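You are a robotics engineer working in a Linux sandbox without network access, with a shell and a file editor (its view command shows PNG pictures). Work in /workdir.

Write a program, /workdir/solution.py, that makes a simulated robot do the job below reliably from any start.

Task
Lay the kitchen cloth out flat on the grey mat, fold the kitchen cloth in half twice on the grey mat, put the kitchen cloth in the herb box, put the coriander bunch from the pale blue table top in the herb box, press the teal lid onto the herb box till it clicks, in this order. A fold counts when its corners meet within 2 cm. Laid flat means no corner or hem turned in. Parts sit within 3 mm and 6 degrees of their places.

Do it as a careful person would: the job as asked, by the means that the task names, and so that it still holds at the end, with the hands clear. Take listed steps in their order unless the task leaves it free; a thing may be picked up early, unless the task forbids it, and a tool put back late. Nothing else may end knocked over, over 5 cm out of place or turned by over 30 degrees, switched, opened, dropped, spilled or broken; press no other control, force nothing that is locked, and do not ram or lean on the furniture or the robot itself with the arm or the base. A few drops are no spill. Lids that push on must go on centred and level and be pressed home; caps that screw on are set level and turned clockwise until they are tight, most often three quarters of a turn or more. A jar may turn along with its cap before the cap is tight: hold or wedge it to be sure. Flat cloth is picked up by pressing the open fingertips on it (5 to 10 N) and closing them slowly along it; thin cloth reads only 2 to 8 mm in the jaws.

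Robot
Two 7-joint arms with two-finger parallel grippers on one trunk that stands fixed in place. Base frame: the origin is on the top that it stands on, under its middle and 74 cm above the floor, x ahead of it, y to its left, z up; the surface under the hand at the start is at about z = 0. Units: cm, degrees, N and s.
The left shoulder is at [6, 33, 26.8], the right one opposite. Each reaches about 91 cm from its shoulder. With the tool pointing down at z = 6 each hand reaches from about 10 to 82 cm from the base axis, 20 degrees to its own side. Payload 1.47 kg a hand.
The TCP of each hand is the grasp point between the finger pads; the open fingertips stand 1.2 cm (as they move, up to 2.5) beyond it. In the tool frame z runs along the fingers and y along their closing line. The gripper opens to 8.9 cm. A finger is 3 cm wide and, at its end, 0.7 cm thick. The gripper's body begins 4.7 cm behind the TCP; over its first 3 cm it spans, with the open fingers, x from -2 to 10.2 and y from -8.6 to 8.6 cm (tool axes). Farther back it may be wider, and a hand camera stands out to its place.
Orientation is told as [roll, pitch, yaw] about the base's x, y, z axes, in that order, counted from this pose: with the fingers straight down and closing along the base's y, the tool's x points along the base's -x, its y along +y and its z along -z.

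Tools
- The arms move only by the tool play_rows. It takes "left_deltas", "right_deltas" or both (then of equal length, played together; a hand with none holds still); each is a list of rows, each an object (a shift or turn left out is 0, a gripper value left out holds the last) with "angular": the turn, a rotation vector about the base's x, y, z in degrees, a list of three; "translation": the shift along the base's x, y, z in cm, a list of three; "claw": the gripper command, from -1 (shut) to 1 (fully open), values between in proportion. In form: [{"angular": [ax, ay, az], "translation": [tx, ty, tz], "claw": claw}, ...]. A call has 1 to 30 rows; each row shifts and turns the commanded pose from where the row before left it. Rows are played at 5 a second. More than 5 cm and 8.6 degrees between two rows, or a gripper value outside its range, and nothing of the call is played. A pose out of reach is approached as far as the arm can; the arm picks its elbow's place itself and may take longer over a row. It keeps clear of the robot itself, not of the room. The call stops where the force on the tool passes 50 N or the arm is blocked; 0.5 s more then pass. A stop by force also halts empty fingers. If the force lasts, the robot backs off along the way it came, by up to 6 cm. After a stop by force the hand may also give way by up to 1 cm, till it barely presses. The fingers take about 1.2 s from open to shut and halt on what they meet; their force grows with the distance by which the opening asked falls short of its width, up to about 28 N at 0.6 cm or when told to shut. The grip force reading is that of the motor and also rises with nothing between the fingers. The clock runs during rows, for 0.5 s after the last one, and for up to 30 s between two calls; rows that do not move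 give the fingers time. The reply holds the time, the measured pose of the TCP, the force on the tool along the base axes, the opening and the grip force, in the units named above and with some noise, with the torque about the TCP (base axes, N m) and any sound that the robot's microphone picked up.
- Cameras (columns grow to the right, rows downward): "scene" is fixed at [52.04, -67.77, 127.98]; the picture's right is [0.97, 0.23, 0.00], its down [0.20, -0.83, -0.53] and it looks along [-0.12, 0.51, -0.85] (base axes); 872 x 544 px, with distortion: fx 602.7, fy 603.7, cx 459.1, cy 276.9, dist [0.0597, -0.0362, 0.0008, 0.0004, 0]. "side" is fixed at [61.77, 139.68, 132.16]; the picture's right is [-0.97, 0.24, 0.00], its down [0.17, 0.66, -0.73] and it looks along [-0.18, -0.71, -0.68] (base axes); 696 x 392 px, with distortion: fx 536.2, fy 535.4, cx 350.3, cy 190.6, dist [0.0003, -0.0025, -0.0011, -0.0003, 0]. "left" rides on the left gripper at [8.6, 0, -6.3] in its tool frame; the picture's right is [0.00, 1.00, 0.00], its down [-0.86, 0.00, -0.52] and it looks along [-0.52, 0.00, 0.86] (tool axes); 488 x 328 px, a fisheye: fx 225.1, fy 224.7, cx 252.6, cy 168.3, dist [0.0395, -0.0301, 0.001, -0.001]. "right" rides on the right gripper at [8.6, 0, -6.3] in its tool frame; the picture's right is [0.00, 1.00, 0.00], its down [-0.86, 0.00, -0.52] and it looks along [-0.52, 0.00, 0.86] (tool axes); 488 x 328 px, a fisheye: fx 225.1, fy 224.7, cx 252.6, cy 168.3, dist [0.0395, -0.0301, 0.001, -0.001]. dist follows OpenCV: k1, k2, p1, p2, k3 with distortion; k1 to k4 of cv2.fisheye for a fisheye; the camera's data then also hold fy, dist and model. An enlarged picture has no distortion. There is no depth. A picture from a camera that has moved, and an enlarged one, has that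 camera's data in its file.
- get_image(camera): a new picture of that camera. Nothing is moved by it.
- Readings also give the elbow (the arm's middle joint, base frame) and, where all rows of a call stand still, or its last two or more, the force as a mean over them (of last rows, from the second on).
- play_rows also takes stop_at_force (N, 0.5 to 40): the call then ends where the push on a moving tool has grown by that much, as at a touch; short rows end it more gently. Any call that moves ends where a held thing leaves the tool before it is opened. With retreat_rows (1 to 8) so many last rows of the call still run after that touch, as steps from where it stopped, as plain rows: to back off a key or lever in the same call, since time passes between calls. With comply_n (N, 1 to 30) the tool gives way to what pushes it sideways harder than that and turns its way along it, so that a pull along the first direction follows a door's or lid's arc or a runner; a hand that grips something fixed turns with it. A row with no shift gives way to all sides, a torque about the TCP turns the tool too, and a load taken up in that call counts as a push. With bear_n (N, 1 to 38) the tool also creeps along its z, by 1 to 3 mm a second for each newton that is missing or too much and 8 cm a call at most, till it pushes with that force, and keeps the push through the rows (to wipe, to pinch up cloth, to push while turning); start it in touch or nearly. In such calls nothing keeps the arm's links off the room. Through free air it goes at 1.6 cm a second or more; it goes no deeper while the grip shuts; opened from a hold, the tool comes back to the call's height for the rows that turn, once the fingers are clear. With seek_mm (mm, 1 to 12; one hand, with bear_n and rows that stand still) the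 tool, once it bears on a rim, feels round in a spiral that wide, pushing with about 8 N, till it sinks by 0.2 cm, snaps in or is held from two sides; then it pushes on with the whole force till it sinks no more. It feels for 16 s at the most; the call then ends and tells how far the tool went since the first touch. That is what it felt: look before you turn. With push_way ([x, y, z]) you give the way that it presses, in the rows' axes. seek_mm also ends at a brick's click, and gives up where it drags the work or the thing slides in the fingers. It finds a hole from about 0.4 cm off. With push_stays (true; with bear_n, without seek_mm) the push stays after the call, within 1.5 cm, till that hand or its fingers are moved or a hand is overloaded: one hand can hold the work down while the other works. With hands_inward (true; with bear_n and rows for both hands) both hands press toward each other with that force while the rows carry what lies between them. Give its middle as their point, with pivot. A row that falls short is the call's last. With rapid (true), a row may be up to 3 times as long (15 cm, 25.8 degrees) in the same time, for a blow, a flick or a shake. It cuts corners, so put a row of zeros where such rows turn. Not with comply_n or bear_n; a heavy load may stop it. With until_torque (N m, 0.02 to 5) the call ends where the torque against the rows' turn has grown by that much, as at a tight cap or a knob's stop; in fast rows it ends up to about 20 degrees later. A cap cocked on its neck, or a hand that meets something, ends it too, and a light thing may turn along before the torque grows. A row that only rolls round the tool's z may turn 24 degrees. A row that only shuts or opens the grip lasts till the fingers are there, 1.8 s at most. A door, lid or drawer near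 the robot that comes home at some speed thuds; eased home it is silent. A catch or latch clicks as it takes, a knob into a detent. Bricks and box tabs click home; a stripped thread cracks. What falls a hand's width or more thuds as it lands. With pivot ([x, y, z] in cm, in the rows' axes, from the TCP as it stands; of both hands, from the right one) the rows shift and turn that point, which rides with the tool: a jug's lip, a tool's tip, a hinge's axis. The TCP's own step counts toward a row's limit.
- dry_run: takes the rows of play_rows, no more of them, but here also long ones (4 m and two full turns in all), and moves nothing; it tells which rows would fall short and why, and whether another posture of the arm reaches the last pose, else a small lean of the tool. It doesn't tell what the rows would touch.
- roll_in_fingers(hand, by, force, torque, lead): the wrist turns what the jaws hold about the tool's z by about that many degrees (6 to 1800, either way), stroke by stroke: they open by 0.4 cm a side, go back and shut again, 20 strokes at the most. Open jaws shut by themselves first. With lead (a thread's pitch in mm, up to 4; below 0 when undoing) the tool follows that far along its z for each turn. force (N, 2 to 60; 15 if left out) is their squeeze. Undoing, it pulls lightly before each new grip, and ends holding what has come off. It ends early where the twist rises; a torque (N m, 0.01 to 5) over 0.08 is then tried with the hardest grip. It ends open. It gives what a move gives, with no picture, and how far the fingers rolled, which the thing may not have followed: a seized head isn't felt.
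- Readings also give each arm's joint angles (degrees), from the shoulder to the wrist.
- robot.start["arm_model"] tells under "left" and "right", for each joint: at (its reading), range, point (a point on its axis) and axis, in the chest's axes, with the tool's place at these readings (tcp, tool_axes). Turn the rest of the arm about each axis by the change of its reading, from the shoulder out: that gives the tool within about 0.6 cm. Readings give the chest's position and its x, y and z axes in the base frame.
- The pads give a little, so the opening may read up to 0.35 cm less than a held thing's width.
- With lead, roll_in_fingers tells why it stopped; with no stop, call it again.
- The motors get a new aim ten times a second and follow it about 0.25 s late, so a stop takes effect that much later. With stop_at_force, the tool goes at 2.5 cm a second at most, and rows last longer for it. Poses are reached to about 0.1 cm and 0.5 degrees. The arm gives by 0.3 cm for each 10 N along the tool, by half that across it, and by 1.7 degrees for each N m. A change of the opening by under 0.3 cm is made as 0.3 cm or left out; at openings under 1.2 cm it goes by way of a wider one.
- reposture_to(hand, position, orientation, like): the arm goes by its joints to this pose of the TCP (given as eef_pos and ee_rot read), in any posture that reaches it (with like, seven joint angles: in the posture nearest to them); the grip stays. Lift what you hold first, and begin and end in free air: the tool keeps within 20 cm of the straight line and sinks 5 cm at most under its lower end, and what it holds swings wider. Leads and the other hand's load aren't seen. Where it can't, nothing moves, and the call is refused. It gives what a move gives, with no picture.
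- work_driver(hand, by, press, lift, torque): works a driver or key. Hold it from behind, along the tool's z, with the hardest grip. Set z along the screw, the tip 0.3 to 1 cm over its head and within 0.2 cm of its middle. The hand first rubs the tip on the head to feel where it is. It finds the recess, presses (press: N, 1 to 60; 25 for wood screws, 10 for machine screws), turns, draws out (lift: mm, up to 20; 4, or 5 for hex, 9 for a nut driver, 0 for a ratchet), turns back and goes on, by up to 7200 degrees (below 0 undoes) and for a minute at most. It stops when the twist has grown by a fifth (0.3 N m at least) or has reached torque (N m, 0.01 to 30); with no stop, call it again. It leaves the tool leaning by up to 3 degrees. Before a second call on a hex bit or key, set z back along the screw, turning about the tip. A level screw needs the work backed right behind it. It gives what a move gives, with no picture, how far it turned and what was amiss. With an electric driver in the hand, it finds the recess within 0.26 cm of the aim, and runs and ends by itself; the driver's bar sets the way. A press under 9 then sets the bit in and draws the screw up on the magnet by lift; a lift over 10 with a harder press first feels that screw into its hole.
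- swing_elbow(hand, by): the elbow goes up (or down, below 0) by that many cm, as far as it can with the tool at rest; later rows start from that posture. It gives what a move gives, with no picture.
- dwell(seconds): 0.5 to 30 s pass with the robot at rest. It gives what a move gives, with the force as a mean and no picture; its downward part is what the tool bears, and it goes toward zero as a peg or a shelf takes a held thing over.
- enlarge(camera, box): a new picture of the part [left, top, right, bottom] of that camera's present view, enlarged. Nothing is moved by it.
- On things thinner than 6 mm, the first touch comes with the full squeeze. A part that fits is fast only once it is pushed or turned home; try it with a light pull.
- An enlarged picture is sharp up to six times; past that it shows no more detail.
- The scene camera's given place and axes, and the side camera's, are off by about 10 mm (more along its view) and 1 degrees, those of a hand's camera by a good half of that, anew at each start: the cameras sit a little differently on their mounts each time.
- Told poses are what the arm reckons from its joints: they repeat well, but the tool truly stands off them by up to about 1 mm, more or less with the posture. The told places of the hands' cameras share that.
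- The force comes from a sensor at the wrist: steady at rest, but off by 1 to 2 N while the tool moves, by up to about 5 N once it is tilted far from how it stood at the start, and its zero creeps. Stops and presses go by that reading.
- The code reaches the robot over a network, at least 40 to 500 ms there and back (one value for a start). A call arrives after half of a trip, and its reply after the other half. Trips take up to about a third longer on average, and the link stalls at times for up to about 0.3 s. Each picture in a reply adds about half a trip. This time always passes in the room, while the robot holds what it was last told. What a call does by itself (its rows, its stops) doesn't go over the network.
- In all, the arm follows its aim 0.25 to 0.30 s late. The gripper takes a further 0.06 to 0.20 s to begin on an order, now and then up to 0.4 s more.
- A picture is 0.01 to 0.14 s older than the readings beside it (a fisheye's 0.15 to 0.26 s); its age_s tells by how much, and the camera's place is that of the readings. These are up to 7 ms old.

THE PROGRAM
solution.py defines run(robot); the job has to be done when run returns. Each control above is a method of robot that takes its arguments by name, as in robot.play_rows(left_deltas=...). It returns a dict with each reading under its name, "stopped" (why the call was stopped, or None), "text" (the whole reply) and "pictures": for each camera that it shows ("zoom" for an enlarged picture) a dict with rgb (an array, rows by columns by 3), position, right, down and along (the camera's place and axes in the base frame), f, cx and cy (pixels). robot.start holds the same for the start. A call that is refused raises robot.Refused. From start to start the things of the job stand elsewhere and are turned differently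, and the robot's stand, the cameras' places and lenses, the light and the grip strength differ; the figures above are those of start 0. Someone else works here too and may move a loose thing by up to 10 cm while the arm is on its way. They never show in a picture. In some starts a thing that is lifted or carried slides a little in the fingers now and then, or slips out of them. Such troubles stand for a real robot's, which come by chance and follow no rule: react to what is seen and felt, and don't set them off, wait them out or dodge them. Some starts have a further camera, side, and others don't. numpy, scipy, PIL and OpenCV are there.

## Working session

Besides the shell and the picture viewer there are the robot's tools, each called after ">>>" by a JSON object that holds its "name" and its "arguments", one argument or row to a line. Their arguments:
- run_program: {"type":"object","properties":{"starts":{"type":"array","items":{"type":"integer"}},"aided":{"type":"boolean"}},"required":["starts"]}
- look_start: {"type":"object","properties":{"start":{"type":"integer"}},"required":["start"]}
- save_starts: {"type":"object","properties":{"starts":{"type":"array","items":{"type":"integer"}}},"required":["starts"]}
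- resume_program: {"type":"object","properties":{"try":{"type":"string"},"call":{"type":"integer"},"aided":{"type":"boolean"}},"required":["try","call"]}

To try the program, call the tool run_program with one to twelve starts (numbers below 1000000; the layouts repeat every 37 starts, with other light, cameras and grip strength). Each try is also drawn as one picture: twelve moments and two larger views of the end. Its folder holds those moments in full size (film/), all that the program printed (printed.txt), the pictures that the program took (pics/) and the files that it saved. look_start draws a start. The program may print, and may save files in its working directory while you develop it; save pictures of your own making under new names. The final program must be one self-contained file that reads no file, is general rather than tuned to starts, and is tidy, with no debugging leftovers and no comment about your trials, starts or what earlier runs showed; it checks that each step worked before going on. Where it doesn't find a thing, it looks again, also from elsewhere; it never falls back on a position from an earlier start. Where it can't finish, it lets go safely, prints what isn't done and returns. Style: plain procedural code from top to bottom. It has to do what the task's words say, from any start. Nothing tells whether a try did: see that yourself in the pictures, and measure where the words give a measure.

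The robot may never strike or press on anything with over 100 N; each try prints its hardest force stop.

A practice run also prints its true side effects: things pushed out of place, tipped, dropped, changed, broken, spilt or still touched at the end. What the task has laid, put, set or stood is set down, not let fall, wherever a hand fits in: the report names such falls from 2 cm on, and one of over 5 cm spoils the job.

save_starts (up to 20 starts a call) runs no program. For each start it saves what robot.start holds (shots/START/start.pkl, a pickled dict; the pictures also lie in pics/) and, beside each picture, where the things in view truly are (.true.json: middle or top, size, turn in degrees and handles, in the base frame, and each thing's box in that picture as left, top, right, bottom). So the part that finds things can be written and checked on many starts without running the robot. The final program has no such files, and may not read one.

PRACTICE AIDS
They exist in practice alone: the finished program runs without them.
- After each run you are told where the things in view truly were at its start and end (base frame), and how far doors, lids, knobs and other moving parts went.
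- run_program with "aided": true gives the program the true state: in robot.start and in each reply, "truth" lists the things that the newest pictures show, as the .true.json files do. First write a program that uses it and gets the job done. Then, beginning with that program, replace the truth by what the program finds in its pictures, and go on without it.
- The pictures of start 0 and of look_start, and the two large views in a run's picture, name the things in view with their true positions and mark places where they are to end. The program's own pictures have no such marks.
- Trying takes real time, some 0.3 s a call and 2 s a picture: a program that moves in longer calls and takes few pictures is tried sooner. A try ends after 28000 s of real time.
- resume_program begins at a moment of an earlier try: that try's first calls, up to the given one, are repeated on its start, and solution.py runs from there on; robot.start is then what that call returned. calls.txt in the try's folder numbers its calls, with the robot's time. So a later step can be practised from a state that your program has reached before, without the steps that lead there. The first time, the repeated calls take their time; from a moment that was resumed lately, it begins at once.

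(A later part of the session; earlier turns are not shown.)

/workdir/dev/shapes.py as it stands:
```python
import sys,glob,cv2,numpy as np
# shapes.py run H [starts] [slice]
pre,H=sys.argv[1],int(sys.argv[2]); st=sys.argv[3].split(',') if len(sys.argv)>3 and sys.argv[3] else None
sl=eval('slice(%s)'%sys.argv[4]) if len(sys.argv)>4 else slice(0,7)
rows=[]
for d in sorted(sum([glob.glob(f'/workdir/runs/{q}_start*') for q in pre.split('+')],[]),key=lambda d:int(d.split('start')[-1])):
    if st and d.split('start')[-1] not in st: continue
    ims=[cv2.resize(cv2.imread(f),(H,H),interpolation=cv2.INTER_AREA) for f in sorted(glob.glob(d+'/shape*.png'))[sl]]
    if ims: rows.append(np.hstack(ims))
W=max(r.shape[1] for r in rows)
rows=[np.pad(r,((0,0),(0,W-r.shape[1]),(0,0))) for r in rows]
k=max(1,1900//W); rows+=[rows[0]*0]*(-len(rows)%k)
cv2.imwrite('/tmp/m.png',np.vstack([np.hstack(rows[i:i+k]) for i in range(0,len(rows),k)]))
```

>>> {"name": "run_program", "arguments": {
  "starts": [0,1,2,3,4,5,6,15,16,19,22,28],
  "aided": true
}}

```text
start 0: the program ran to its end; ended at 300 s after 135 calls; force stops 0; side effects: hb cloth is still touched; picture: runs/099_start0/film.png
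truly, at the start (base frame, cm): kitchen cloth middle [22.4, 43.4, 2.2], its own corners [[18.7, 34.4, 0.1], [26.0, 35.6, 0.1], [20.3, 49.4, 0.1], [11.0, 45.9, 0.1]], 24% lying open; grey mat top [36.4, 8.0, 0.3], turned -90.0 degrees; herb box top [46.2, -27.1, 0.4], turned -82.0 degrees; coriander bunch middle [10.9, -16.0, 1.7], turned -116.0 degrees; herb box middle [46.2, -27.1, 3.5], turned -82.0 degrees; herb box lid middle [55.4, 43.7, 1.8], turned 127.0 degrees; rack post middle [40.4, -45.0, 10.1], turned -90.0 degrees; rack post middle [34.4, -45.0, 10.1], turned -90.0 degrees; rack post middle [28.4, -45.0, 10.1], turned -90.0 degrees
truly, at the end (base frame, cm): kitchen cloth middle [37.3, 8.9, 0.4], its own corners [[25.4, -7.9, 0.6], [49.5, -5.4, 0.4], [49.4, 25.6, 0.6], [23.8, 24.0, 1.0]], 99% lying open; grey mat top [36.4, 8.0, 0.3], turned -90.0 degrees; herb box top [46.2, -27.1, 0.4], turned -82.0 degrees; coriander bunch middle [10.9, -16.0, 1.7], turned -116.0 degrees; herb box middle [46.2, -27.1, 3.5], turned -82.0 degrees; herb box lid middle [55.4, 43.7, 1.8], turned 127.0 degrees; post holder middle [31.4, -45.0, 1.8], turned -90.0 degrees; rack post middle [28.4, -45.0, 10.1], turned -90.0 degrees; rack post middle [34.4, -45.0, 10.1], turned -90.0 degrees; rack post middle [22.4, -45.0, 10.1], turned -90.0 degrees; rack post middle [40.4, -45.0, 10.1], turned -90.0 degrees
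[0.24] p 0.68 t0 e1 r29/0.29 t2 e1 l36/0.25 apexl u0.99 y5 layl-1 c0.2 p 1.16 gap28.1 [0.84] laylr+1 c0.0 p 0.32 0.32 gap20.8 [0.93] laylr-1 c0.0 p 0.29 0.25 gap21.7 [0.96] pull0 40.1/41.6 g1.7 [0.97] pull1 42.0/39.9 g1.3 [0.98] pull0 41.4/41.2 g1.2 TROUBLE(stopped in row 2 (right hand): the held thing left the tool;) [0.98] pull1 41.9/40.5 g1.3 CAP t 299.5 calls 135

start 1: the program ran to its end; ended at 296 s after 135 calls; force stops 0; side effects: hb cloth is still touched; picture: runs/099_start1/film.png
truly, at the start (base frame, cm): kitchen cloth middle [21.1, 43.7, 1.9], its own corners [[19.0, 33.5, 0.1], [29.5, 37.1, 1.5], [22.2, 51.3, 1.1], [11.4, 42.3, 0.1]], 25% lying open; grey mat top [36.4, 8.0, 0.3], turned -90.0 degrees; herb box top [51.4, -23.4, 0.4], turned -171.0 degrees; coriander bunch middle [26.7, -31.9, 1.7], turned 135.0 degrees; herb box middle [51.4, -23.4, 3.5], turned -171.0 degrees; herb box lid middle [54.1, 41.0, 1.8], turned 87.0 degrees
truly, at the end (base frame, cm): kitchen cloth middle [27.9, 11.3, 37.9], its own corners [[29.2, 12.1, 36.4], [31.4, 12.2, 46.9], [27.5, 14.3, 24.9], [24.4, 10.1, 21.7]], 14% lying open; grey mat top [36.4, 8.0, 0.3], turned -90.0 degrees; herb box top [51.4, -23.4, 0.4], turned -171.0 degrees; coriander bunch middle [26.7, -31.9, 1.7], turned 135.0 degrees; herb box middle [51.4, -23.4, 3.5], turned -171.0 degrees; herb box lid middle [54.1, 41.0, 1.8], turned 87.0 degrees; rack post middle [40.4, -45.0, 10.1], turned -90.0 degrees; rack post middle [34.4, -45.0, 10.1], turned -90.0 degrees; rack post middle [28.4, -45.0, 10.1], turned -90.0 degrees; rack post middle [22.4, -45.0, 10.1], turned -90.0 degrees; post holder middle [31.4, -45.0, 1.8], turned -90.0 degrees
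[0.25] p 0.9 t0 e1 r30/0.23 t2 e1 l37/0.16 apexl u0.96 y3 layl-1 c0.3 p 0.39 gap27.6 [0.85] laylr+1 c0.0 p 0.35 0.27 gap21.3 [0.93] pull0 40.3/41.4 g4.9 [0.96] p 0.27 t2 e4 r36/0.20 t1 e8 l30/0.20 CAP t 296.3 calls 135

start 2: the program ran to its end; ended at 300 s after 135 calls; force stops 0; side effects: hb cloth is still touched; picture: runs/099_start2/film.png
truly, at the start (base frame, cm): kitchen cloth middle [22.8, 50.1, 2.0], its own corners [[19.9, 41.9, 0.1], [29.1, 44.3, 0.1], [22.7, 57.7, 2.6], [11.8, 46.4, 0.1]], 27% lying open; grey mat top [36.4, 18.0, 0.3], turned -90.0 degrees; herb box top [40.3, -17.1, 0.4], turned -103.0 degrees; coriander bunch middle [16.9, -13.6, 1.7], turned 44.0 degrees; herb box middle [40.3, -17.1, 3.5], turned -103.0 degrees; herb box lid middle [54.2, 47.3, 1.8], turned 146.0 degrees
truly, at the end (base frame, cm): kitchen cloth middle [45.0, 21.3, 0.8], its own corners [[49.9, 0.6, 0.6], [34.4, 16.7, 0.7], [49.3, 42.4, 2.6], [32.7, 25.1, 0.4]], 55% lying open; grey mat top [36.4, 18.0, 0.3], turned -90.0 degrees; herb box top [40.3, -17.1, 0.4], turned -103.0 degrees; coriander bunch middle [16.9, -13.6, 1.7], turned 44.0 degrees; herb box middle [40.3, -17.1, 3.5], turned -103.0 degrees; herb box lid middle [54.2, 47.3, 1.8], turned 146.0 degrees
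[0.27] p 0.77 notip t0 e1 r28/0.19 t2 e7 l30/0.00 t3 e8 l29/0.35 t0 e0 r24/0.19 t2 e1 l39/0.19 apexl u0.96 y-3 t2 e1 l40/0.16 apexr u0.95 y-3 layr-1 c0.5 CAP t 299.6 calls 135

start 3: the program ran to its end; ended at 327 s after 135 calls; force stops 0; side effects: none; picture: runs/099_start3/film.png
truly, at the start (base frame, cm): kitchen cloth middle [32.7, 44.7, 2.1], its own corners [[30.0, 35.9, 0.7], [38.6, 39.2, 0.1], [35.3, 54.7, 0.4], [21.9, 41.5, 0.1]], 27% lying open; grey mat top [36.4, 8.0, 0.3], turned -90.0 degrees; herb box top [46.5, -26.5, 0.4], turned -89.0 degrees; coriander bunch middle [18.8, -23.2, 1.7], turned 83.0 degrees; herb box middle [46.5, -26.5, 3.5], turned -89.0 degrees; herb box lid middle [56.0, 41.4, 1.8], turned -89.0 degrees
truly, at the end (base frame, cm): kitchen cloth middle [39.7, 8.0, 0.5], its own corners [[52.3, -8.8, 0.5], [27.9, -6.6, 1.4], [27.3, 24.1, 1.2], [52.2, 24.0, 0.5]], 98% lying open; grey mat top [36.4, 8.0, 0.3], turned -90.0 degrees; herb box top [46.5, -26.5, 0.4], turned -89.0 degrees; coriander bunch middle [18.8, -23.2, 1.7], turned 83.0 degrees; herb box middle [46.5, -26.5, 3.5], turned -89.0 degrees; herb box lid middle [56.0, 41.4, 1.8], turned -89.0 degrees; rack post middle [34.4, -45.0, 10.1], turned -90.0 degrees; rack post middle [40.4, -45.0, 10.1], turned -90.0 degrees; rack post middle [28.4, -45.0, 10.1], turned -90.0 degrees; rack post middle [22.4, -45.0, 10.1], turned -90.0 degrees; post holder middle [31.4, -45.0, 1.8], turned -90.0 degrees; yellow basket middle [33.4, -59.5, 3.1], turned 0.0 degrees
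[0.27] p 0.99 t0 e1 r30/0.23 notip t2 e7 l33/0.00 t2 e1 l36/0.29 apexl u0.98 y-6 t2 e3 l35/0.23 apexr u0.97 y-7 layr-1 c0.2 p 0.29 gap28.2 [0.74] laylr+1 c0.0 p 0.29 1.07 gap23.0 [0.98] pull1 41.8/40.5 g0.8 CAP t 326.3 calls 135

start 4: the program ran to its end; ended at 296 s after 135 calls; force stops 0; side effects: hb cloth is still touched; picture: runs/099_start4/film.png
truly, at the start (base frame, cm): kitchen cloth middle [23.2, 41.8, 1.7], its own corners [[16.8, 34.8, 0.1], [25.2, 31.7, 0.1], [29.5, 47.7, 0.1], [17.4, 52.8, 0.2]], 32% lying open; grey mat top [36.4, 8.0, 0.3], turned -90.0 degrees; herb box top [47.1, -27.7, 0.4], turned 24.0 degrees; coriander bunch middle [10.6, -13.5, 1.7], turned -72.0 degrees; herb box middle [47.1, -27.7, 3.5], turned 24.0 degrees; herb box lid middle [54.4, 41.9, 1.8], turned -167.0 degrees
truly, at the end (base frame, cm): kitchen cloth middle [42.7, 6.1, 38.6], its own corners [[42.0, 1.1, 53.3], [46.2, 7.0, 37.2], [44.2, 12.3, 20.3], [36.5, 4.0, 28.4]], 10% lying open; grey mat top [36.4, 8.0, 0.3], turned -90.0 degrees; herb box top [47.1, -27.7, 0.4], turned 24.0 degrees; coriander bunch middle [10.6, -13.5, 1.7], turned -72.0 degrees; herb box middle [47.1, -27.7, 3.5], turned 24.0 degrees; herb box lid middle [54.4, 41.9, 1.8], turned -167.0 degrees
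[0.32] p 0.68 t1 e1 r31/0.00 t0 e1 r34/0.36 t2 e1 l30/0.00 t2 e2 l30/0.00 t2 e11 l35/0.00 TROUBLE(the cloth does not come to hang from one corner) [0.24] p 0.68 t0 e1 r21/0.24 CAP t 296.4 calls 135

start 5: the program ran to its end; ended at 405 s after 158 calls; force stops 0; side effects: none; picture: runs/099_start5/film.png
truly, at the start (base frame, cm): kitchen cloth middle [21.6, 44.0, 1.8], its own corners [[18.4, 34.1, 0.3], [28.0, 36.6, 0.1], [23.1, 52.3, 0.2], [15.6, 43.4, 0.3]], 26% lying open; grey mat top [36.4, 8.0, 0.3], turned -90.0 degrees; herb box top [50.5, -28.6, 0.4], turned -165.0 degrees; coriander bunch middle [24.8, -31.5, 1.7], turned -65.0 degrees; herb box middle [50.5, -28.6, 3.5], turned -165.0 degrees; herb box lid middle [60.4, 42.6, 1.8], turned 97.0 degrees; rack post middle [40.4, -45.0, 10.1], turned -90.0 degrees; rack post middle [34.4, -45.0, 10.1], turned -90.0 degrees; rack post middle [28.4, -45.0, 10.1], turned -90.0 degrees
truly, at the end (base frame, cm): kitchen cloth middle [44.3, -26.8, 2.9], its own corners [[35.0, -35.8, 0.1], [38.4, -18.2, 0.1], [41.7, -31.4, 0.7], [52.3, -36.6, 0.5]], 38% lying open; grey mat top [36.4, 8.0, 0.3], turned -90.0 degrees; herb box top [50.5, -28.6, 0.4], turned -165.0 degrees; coriander bunch middle [24.8, -31.5, 1.7], turned -65.0 degrees; herb box middle [50.5, -28.6, 3.5], turned -165.0 degrees; herb box lid middle [60.4, 42.6, 1.8], turned 97.0 degrees; rack post middle [40.4, -45.0, 10.1], turned -90.0 degrees; rack post middle [34.4, -45.0, 10.1], turned -90.0 degrees; rack post middle [28.4, -45.0, 10.1], turned -90.0 degrees; rack post middle [22.4, -45.0, 10.1], turned -90.0 degrees; post holder middle [31.4, -45.0, 1.8], turned -90.0 degrees; yellow basket middle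 [33.4, -59.5, 3.1], turned 0.0 degrees
[0.26] p 0.3 t0 e0 r28/0.18 t2 e1 l37/0.15 apexl u0.96 y-5 t2 e0 l37/0.15 apexr u0.96 y-5 layr-1 c0.2 p 0.44 gap28.3 [0.84] laylr+1 c0.0 p 0.33 0.3 gap21.0 [0.97] pull1 41.8/40.4 g0.8 TROUBLE(stopped in row 2 (right hand): the held thing left the tool;) [1.0] FLAT@122 [41.6, 41.2] [41.7, 40.8] lean3 p 0.37 0.55 [0.53] STRIP@133 [[-0.1, 0.8, -0.2], [0.0, 0.8, -0.5]] [26.1, 16.4] lean15 p 0.59 0.67 [0.37] Q@144 spread 17.2 17.2 [22.0, 15.1] 3.4 p 0.18 BOX spread 23.1 23.1 8.1 [0.0, 0.0] t 404.5 calls 158

start 6: the program ran to its end; ended at 284 s after 135 calls; force stops 0; side effects: none; picture: runs/099_start6/film.png
truly, at the start (base frame, cm): kitchen cloth middle [22.2, 53.1, 2.0], its own corners [[15.8, 45.2, 0.4], [24.5, 43.8, 0.1], [25.4, 60.9, 0.1], [12.0, 54.1, 0.1]], 25% lying open; grey mat top [36.4, 18.0, 0.3], turned -90.0 degrees; herb box top [50.8, -15.8, 0.4], turned 44.0 degrees; coriander bunch middle [16.1, -19.7, 1.7], turned 36.0 degrees; herb box middle [50.8, -15.8, 3.5], turned 44.0 degrees; herb box lid middle [52.7, 57.0, 1.8], turned 134.0 degrees; rack post middle [40.4, -35.0, 10.1], turned -90.0 degrees; rack post middle [34.4, -35.0, 10.1], turned -90.0 degrees
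truly, at the end (base frame, cm): kitchen cloth middle [37.1, 18.0, 0.4], its own corners [[49.6, 2.2, 0.4], [24.6, 2.0, 1.4], [24.8, 33.5, 1.1], [48.6, 33.1, 0.4]], 100% lying open; grey mat top [36.4, 18.0, 0.3], turned -90.0 degrees; herb box top [50.9, -16.1, 0.4], turned 43.0 degrees; coriander bunch middle [16.1, -19.7, 1.7], turned 36.0 degrees; herb box middle [50.9, -16.1, 3.5], turned 43.0 degrees; herb box lid middle [52.7, 57.0, 1.8], turned 134.0 degrees; rack post middle [34.4, -35.0, 10.1], turned -90.0 degrees; rack post middle [40.4, -35.0, 10.1], turned -90.0 degrees; rack post middle [28.4, -35.0, 10.1], turned -90.0 degrees; rack post middle [22.4, -35.0, 10.1], turned -90.0 degrees; post holder middle [31.4, -35.0, 1.8], turned -90.0 degrees; yellow basket middle [33.4, -49.5, 3.1], turned 0.0 degrees
[0.25] p 0.36 t0 e2 r27/0.15 t2 e1 l35/0.27 apexl u0.97 y-4 t2 e1 l34/0.24 apexr u0.97 y-3 layr-1 c0.6 p 0.44 gap27.1 [0.78] laylr+1 c0.0 p 0.27 0.65 gap21.4 [0.93] laylr-1 c0.6 p 0.27 0.44 gap20.9 [0.98] pull1 41.0/41.1 g1.2 TROUBLE(stopped in row 2 (left hand): the held thing left the tool; ) CAP t 284.1 calls 135

start 15: the program ran to its end; ended at 281 s after 123 calls; force stops 0; side effects: none; picture: runs/099_start15/film.png
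truly, at the start (base frame, cm): kitchen cloth middle [26.5, 73.0, 2.0], its own corners [[24.8, 63.5, 0.1], [32.1, 67.5, 0.1], [25.7, 79.1, 2.8], [14.5, 72.5, 0.1]], 27% lying open; grey mat top [36.4, 38.0, 0.3], turned -90.0 degrees; herb box top [47.8, 2.5, 0.4], turned 92.0 degrees; coriander bunch middle [18.7, 14.0, 1.7], turned 65.0 degrees; herb box middle [47.8, 2.5, 3.5], turned 92.0 degrees; herb box lid middle [56.7, 67.4, 1.8], turned 150.0 degrees; rack post middle [40.4, -15.0, 10.1], turned -90.0 degrees; rack post middle [34.4, -15.0, 10.1], turned -90.0 degrees; rack post middle [28.4, -15.0, 10.1], turned -90.0 degrees; rack post middle [22.4, -15.0, 10.1], turned -90.0 degrees; post holder middle [31.4, -15.0, 1.8], turned -90.0 degrees; yellow basket middle [33.4, -29.5, 3.1], turned 0.0 degrees
truly, at the end (base frame, cm): kitchen cloth middle [36.4, 37.0, 0.4], its own corners [[48.5, 20.2, 0.6], [23.0, 21.6, 1.2], [24.1, 53.6, 0.4], [49.7, 52.9, 0.4]], 99% lying open; grey mat top [36.4, 38.0, 0.3], turned -90.0 degrees; herb box top [47.8, 2.5, 0.4], turned 92.0 degrees; coriander bunch middle [17.5, 12.5, 1.7], turned 66.0 degrees; herb box middle [47.8, 2.5, 3.5], turned 92.0 degrees; herb box lid middle [56.7, 67.4, 1.8], turned 150.0 degrees
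[0.27] p 0.56 t0 e1 r26/0.29 t2 e1 l35/0.23 apexl u0.93 y-6 t2 e0 l36/0.16 apexr u0.97 y-5 layr-1 c1.2 p 1.0 gap29.3 [0.87] pull1 39.0/39.2 g1.6 [0.93] pull0 40.2/40.6 g0.8 [0.98] pull1 41.9/40.0 g0.5 [0.99] FLAT@119 [41.5, 41.0] [41.4, 41.1] lean24 EXC Trouble('the cloth is not in the fingers') t 281.2 calls 123

start 16: the program ran to its end; ended at 321 s after 135 calls; force stops 0; side effects: hb cloth is still touched; picture: runs/099_start16/film.png
truly, at the start (base frame, cm): kitchen cloth middle [23.9, 46.5, 2.0], its own corners [[23.9, 36.9, 0.3], [31.3, 41.9, 0.1], [23.3, 55.9, 0.1], [15.0, 42.9, 0.1]], 25% lying open; grey mat top [31.4, 13.0, 0.3], turned -90.0 degrees; herb box top [39.2, -21.9, 0.4], turned -77.0 degrees; coriander bunch middle [13.1, -15.1, 1.7], turned 88.0 degrees; herb box middle [39.2, -21.9, 3.5], turned -77.0 degrees; herb box lid middle [53.2, 44.6, 1.8], turned 29.0 degrees; rack post middle [35.4, -40.0, 10.1], turned -90.0 degrees; rack post middle [29.4, -40.0, 10.1], turned -90.0 degrees
truly, at the end (base frame, cm): kitchen cloth middle [32.7, 19.3, 29.8], its own corners [[37.3, 17.0, 49.9], [36.8, 15.7, 27.3], [34.3, 25.1, 11.6], [27.9, 14.5, 20.1]], 12% lying open; grey mat top [31.4, 13.0, 0.3], turned -90.0 degrees; herb box top [39.2, -21.9, 0.4], turned -77.0 degrees; coriander bunch middle [13.1, -15.1, 1.7], turned 88.0 degrees; herb box middle [39.2, -21.9, 3.5], turned -77.0 degrees; herb box lid middle [53.2, 44.6, 1.8], turned 29.0 degrees; rack post middle [35.4, -40.0, 10.1], turned -90.0 degrees; rack post middle [29.4, -40.0, 10.1], turned -90.0 degrees; rack post middle [23.4, -40.0, 10.1], turned -90.0 degrees; rack post middle [17.4, -40.0, 10.1], turned -90.0 degrees; post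 holder middle [26.4, -40.0, 1.8], turned -90.0 degrees
[0.25] p 0.92 t0 e1 r29/0.00 t0 e2 r28/0.24 t2 e1 l36/0.15 apexl u0.97 y-7 t2 e3 l35/0.20 apexr u0.97 y-7 layr-1 c0.8 p 0.48 gap28.2 [0.82] p 0.24 t2 e8 r34/0.00 CAP t 321.0 calls 135

start 19: the program ran to its end; ended at 282 s after 123 calls; force stops 0; side effects: none; picture: runs/099_start19/film.png
truly, at the start (base frame, cm): kitchen cloth middle [29.2, 33.0, 2.1], its own corners [[23.4, 24.8, 0.1], [32.8, 23.0, 0.1], [30.0, 40.4, 0.1], [19.6, 43.3, 1.2]], 30% lying open; grey mat top [36.4, -2.0, 0.3], turned -90.0 degrees; herb box top [43.3, -36.5, 0.4], turned -83.0 degrees; coriander bunch middle [16.4, -20.6, 1.7], turned 89.0 degrees; herb box middle [43.3, -36.5, 3.5], turned -83.0 degrees; herb box lid middle [54.3, 32.2, 1.8], turned -179.0 degrees; rack post middle [40.4, -55.0, 10.1], turned -90.0 degrees; rack post middle [34.4, -55.0, 10.1], turned -90.0 degrees; rack post middle [28.4, -55.0, 10.1], turned -90.0 degrees; rack post middle [22.4, -55.0, 10.1], turned -90.0 degrees
truly, at the end (base frame, cm): kitchen cloth middle [38.9, 1.8, 0.5], its own corners [[31.4, -11.3, 0.6], [31.4, 14.0, 1.3], [31.1, 14.9, 0.6], [31.4, -10.9, 0.4]], 51% lying open; grey mat top [36.4, -2.0, 0.3], turned -90.0 degrees; herb box top [43.3, -36.5, 0.4], turned -83.0 degrees; coriander bunch middle [16.4, -20.6, 1.7], turned 89.0 degrees; herb box middle [43.3, -36.5, 3.5], turned -83.0 degrees; herb box lid middle [54.3, 32.2, 1.8], turned -179.0 degrees; rack post middle [34.4, -55.0, 10.1], turned -90.0 degrees; rack post middle [40.4, -55.0, 10.1], turned -90.0 degrees; rack post middle [28.4, -55.0, 10.1], turned -90.0 degrees; rack post middle [22.4, -55.0, 10.1], turned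 -90.0 degrees; post holder middle [31.4, -55.0, 1.8], turned -90.0 degrees; yellow basket middle [33.4, -69.5, 3.1], turned 0.0 degrees
[0.3] p 0.65 t3 e7 r23/0.00 t3 e1 r26/0.19 notip t1 e1 l36/0.15 apexl u0.98 y3 layl-1 c0.2 p 0.78 gap28.0 [0.97] pull0 40.3/41.8 g0.7 TROUBLE(stopped in row 2 (left hand): the held thing left the tool; ) [0.99] FLAT@112 [41.4, 41.2] [41.6, 40.9] lean0 p 0.25 0.28 [0.51] STRIP@123 [[0.0, -0.4, 0.2], [0.3, -0.9, 0.7]] [25.8, 16.4] lean12 EXC Trouble("the arms are in each other's way") t 282.0 calls 123

start 22: the program ran to its end; ended at 302 s after 135 calls; force stops 0; side effects: hb cloth is still touched; picture: runs/099_start22/film.png
truly, at the start (base frame, cm): kitchen cloth middle [30.1, 73.2, 1.9], its own corners [[26.3, 65.3, 1.0], [37.3, 66.5, 0.4], [33.5, 79.4, 0.9], [20.9, 69.6, 0.1]], 26% lying open; grey mat top [36.4, 38.0, 0.3], turned -90.0 degrees; herb box top [43.3, 5.2, 0.4], turned 1.0 degrees; coriander bunch middle [14.3, 5.6, 1.7], turned -146.0 degrees; herb box middle [43.3, 5.2, 3.5], turned 1.0 degrees; herb box lid middle [58.8, 69.9, 1.8], turned -128.0 degrees; rack post middle [40.4, -15.0, 10.1], turned -90.0 degrees; rack post middle [34.4, -15.0, 10.1], turned -90.0 degrees; rack post middle [28.4, -15.0, 10.1], turned -90.0 degrees; post holder middle [31.4, -15.0, 1.8], turned -90.0 degrees; rack post middle [22.4, -15.0, 10.1], turned -90.0 degrees
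truly, at the end (base frame, cm): kitchen cloth middle [46.0, 39.9, 1.0], its own corners [[32.3, 47.5, 0.6], [49.6, 59.3, 3.0], [36.2, 31.7, 0.3], [50.2, 21.1, 0.4]], 54% lying open; grey mat top [36.4, 38.0, 0.3], turned -90.0 degrees; herb box top [43.3, 5.2, 0.4], turned 1.0 degrees; coriander bunch middle [14.3, 5.6, 1.7], turned -146.0 degrees; herb box middle [43.3, 5.2, 3.5], turned 1.0 degrees; herb box lid middle [58.8, 69.9, 1.8], turned -128.0 degrees
[0.26] p 0.92 t3 e3 r33/0.21 t1 e1 l33/0.21 apexl none t1 e0 l33/0.21 t3 e2 r35/0.00 t3 e2 r37/0.21 apexl u0.90 y-9 t1 e1 l34/0.27 apexr u0.96 y-9 layr-1 c1.3 CAP t 301.9 calls 135

start 28: the program ran to its end; ended at 323 s after 135 calls; force stops 0; side effects: hb cloth is still touched; picture: runs/099_start28/film.png
truly, at the start (base frame, cm): kitchen cloth middle [28.6, 59.3, 1.9], its own corners [[24.2, 50.6, 1.0], [31.8, 51.8, 0.1], [31.6, 67.6, 0.3], [18.4, 69.5, 1.4]], 25% lying open; grey mat top [36.4, 28.0, 0.3], turned -90.0 degrees; herb box top [46.8, -7.1, 0.4], turned -160.0 degrees; coriander bunch middle [25.7, -8.5, 1.7], turned 117.0 degrees; herb box middle [46.8, -7.1, 3.5], turned -160.0 degrees; herb box lid middle [56.0, 64.6, 1.8], turned 32.0 degrees; rack post middle [40.4, -25.0, 10.1], turned -90.0 degrees; rack post middle [34.4, -25.0, 10.1], turned -90.0 degrees; rack post middle [28.4, -25.0, 10.1], turned -90.0 degrees; rack post middle [22.4, -25.0, 10.1], turned -90.0 degrees
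truly, at the end (base frame, cm): kitchen cloth middle [43.5, 31.5, 41.5], its own corners [[46.7, 30.0, 32.7], [39.8, 30.1, 48.7], [42.0, 33.5, 33.7], [47.3, 29.6, 25.3]], 14% lying open; grey mat top [36.4, 28.0, 0.3], turned -90.0 degrees; herb box top [46.8, -7.1, 0.4], turned -160.0 degrees; coriander bunch middle [25.7, -8.5, 1.7], turned 117.0 degrees; herb box middle [46.8, -7.1, 3.5], turned -160.0 degrees; herb box lid middle [56.0, 64.6, 1.8], turned 32.0 degrees; rack post middle [40.4, -25.0, 10.1], turned -90.0 degrees; rack post middle [34.4, -25.0, 10.1], turned -90.0 degrees; rack post middle [28.4, -25.0, 10.1], turned -90.0 degrees; rack post middle [22.4, -25.0, 10.1], turned -90.0 degrees; post holder middle [31.4, -25.0, 1.8], turned -90.0 degrees
[0.25] p 0.72 t3 e5 r26/0.16 t0 e1 l38/0.20 apexl none notip t1 e1 l29/0.20 notip t2 e7 r25/0.16 t3 e8 l25/0.32 CAP t 323.1 calls 135
```

```bash
cd /workdir; python dev/shapes.py 099 230 0,1,3,5,6,15,16,19,28 1,8; awk '/NOTE STRIP/{c++} c==1' runs/099_start5/log.txt | grep -v "stops so far" | head -50 | cut -c1-170 | sed 's/ q\[.*//'
```

```text
NOTE STRIP@133 [[-0.1, 0.8, -0.2], [0.0, 0.8, -0.5]] [26.1, 16.4]
NOTE lean15
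134 play_rows w689 t338.5 
     l n11 [46.5, 10.1, 6.3] [0, -15, 180] F[-0.8, 0.4, -0.5] w4.37
     r n11 [32.3, 10.0, 6.4] [0, 15, 180] F[0.4, 0.0, 0.1] w4.4
     cloth [[31.4, 23.4, 0.4], [31.4, -2.4, 0.4], [31.4, -3.2, 0.9], [31.5, 22.6, 0.6]] 0.53 top1.3
135 play_rows w691 t340.0 
     l n3 [46.5, 10.1, 3.0] [0, -15, -180] F[-0.6, 0.7, 3.3] w4.4
     r n3 [32.3, 10.2, 3.1] [0, 15, -180] F[0.2, -1.7, 6.4] w4.44
     cloth [[31.5, 23.4, 0.4], [31.4, -2.3, 0.4], [31.3, -3.0, 0.9], [31.5, 22.6, 0.6]] 0.53 top1.2
136 play_rows w695 t341.3 bear_n=10
     l n2 [46.5, 10.1, 3.0] [0, -15, -180] F[-1.0, 1.5, 10.6] w4.4
     r n2 [32.3, 10.2, 3.1] [0, 15, -180] F[-1.2, -2.4, 10.8] w4.48
     cloth [[31.5, 23.4, 0.4], [31.4, -2.3, 0.4], [31.3, -3.0, 0.9], [31.5, 22.6, 0.6]] 0.53 top1.2
137 play_rows w724 t349.4 bear_n=10
     l n7 [46.6, 10.0, 3.1] [0, -14, -180] F[-1.4, 1.9, 10.9] w0.59
     r n7 [32.4, 10.3, 3.2] [-1, 16, -180] F[1.3, -1.1, 10.9] w0.67
     cloth [[31.7, 21.8, 0.4], [31.4, -0.4, 0.4], [31.6, -1.1, 1.1], [31.7, 20.8, 0.6]] 0.44 top2.3
HANG [[-7.8, 11.6, -2.7], [-8.1, -10.6, -2.7], [-7.9, -11.3, -2.0], [-7.8, 10.6, -2.5]]
NOTE p 0.59 0.67
138 play_rows w737 t354.2 
     l n19 [22.2, 16.9, 17.0] [-4, -11, -90] F[-0.1, -1.0, -1.2] w0.22
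     r n19 [21.9, 2.8, 16.9] [0, 14, -90] F[0.8, 0.1, 0.2] w0.22
     cloth [[26.3, 19.9, 0.4], [32.7, 14.5, 0.4], [24.0, 2.1, 3.3], [21.2, 2.1, 3.4]] 0.16 top15.9
139 dwell w742 t356.1 seconds=1
     cloth [[26.3, 20.0, 0.4], [32.6, 14.5, 0.4], [24.0, 2.1, 3.3], [21.1, 2.1, 3.4]] 0.16 top15.9
HANG [[4.2, 10.2, -16.6], [10.6, 4.7, -16.6], [1.9, -7.7, -13.7], [-0.9, -7.7, -13.6]]
140 play_rows w753 t360.0 
     l n11 [46.9, 16.9, 3.4] [-36, -15, -86] F[-3.2, 0.1, 3.2] w0.22
     r n11 [46.7, 3.1, 3.2] [-36, 14, -95] F[0.8, -0.5, 0.2] w0.22
     cloth [[26.3, 17.5, 0.4], [38.3, 15.4, 0.4], [34.3, 2.5, 0.4], [34.3, 2.3, 0.8]] 0.36 top3.7
141 play_rows w757 t362.4 
     l n1 [47.0, 16.8, 3.5] [-36, -15, -86] F[-2.3, 0.5, -1.3] w1.52
     r n1 [46.8, 3.1, 3.3] [-36, 14, -95] F[0.2, 0.0, 1.3] w1.52
     cloth [[26.3, 17.5, 0.4], [38.3, 15.4, 0.4], [34.3, 2.5, 0.4], [34.3, 2.3, 0.8]] 0.37 top3.4
142 play_rows w759 t363.8 
     l n2 [51.3, 19.0, 9.6] [-36, -14, -86] F[-2.4, 0.1, -1.6] w1.52
     r n2 [51.3, 1.1, 9.5] [-36, 14, -95] F[0.1, -0.4, 0.5] w1.55
     cloth [[26.3, 17.5, 0.4], [38.3, 15.4, 0.4], [34.3, 2.5, 0.4], [34.3, 2.3, 0.8]] 0.37 top3.4
== quarter
143 play_rows w762 t368.6 
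     l n19 [29.7, 8.0, 29.7] [0, 15, 180] F[0.3, -0.7, 0.2] w8.88
     r n19 [35.9, -28.1, 32.9] [0, 0, 180] F[0.6, 0.0, -0.3] w8.84
     cloth [[26.3, 17.5, 0.4], [38.3, 15.4, 0.4], [34.3, 2.5, 0.4], [34.3, 2.3, 0.8]] 0.37 top3.4
144 enlarge w764 left quarter
SEEN 6 area 314 [22.0, 15.1] gaps [0.5, 3.0, 5.8, 0.8] diag [27.9, 25.4] [38.5, 12.7] 133.8 (0.37, 3.4, [[26.3, 17.5, 0.4], [38.3, 15.4, 0.4], [34.3, 2.5, 0.4], [34.3, 2.
NOTE [0.37]
NOTE Q@144 spread 17.2 17.2 [22.0, 15.1] 3.4
== box
145 play_rows w767 t372.4 
```

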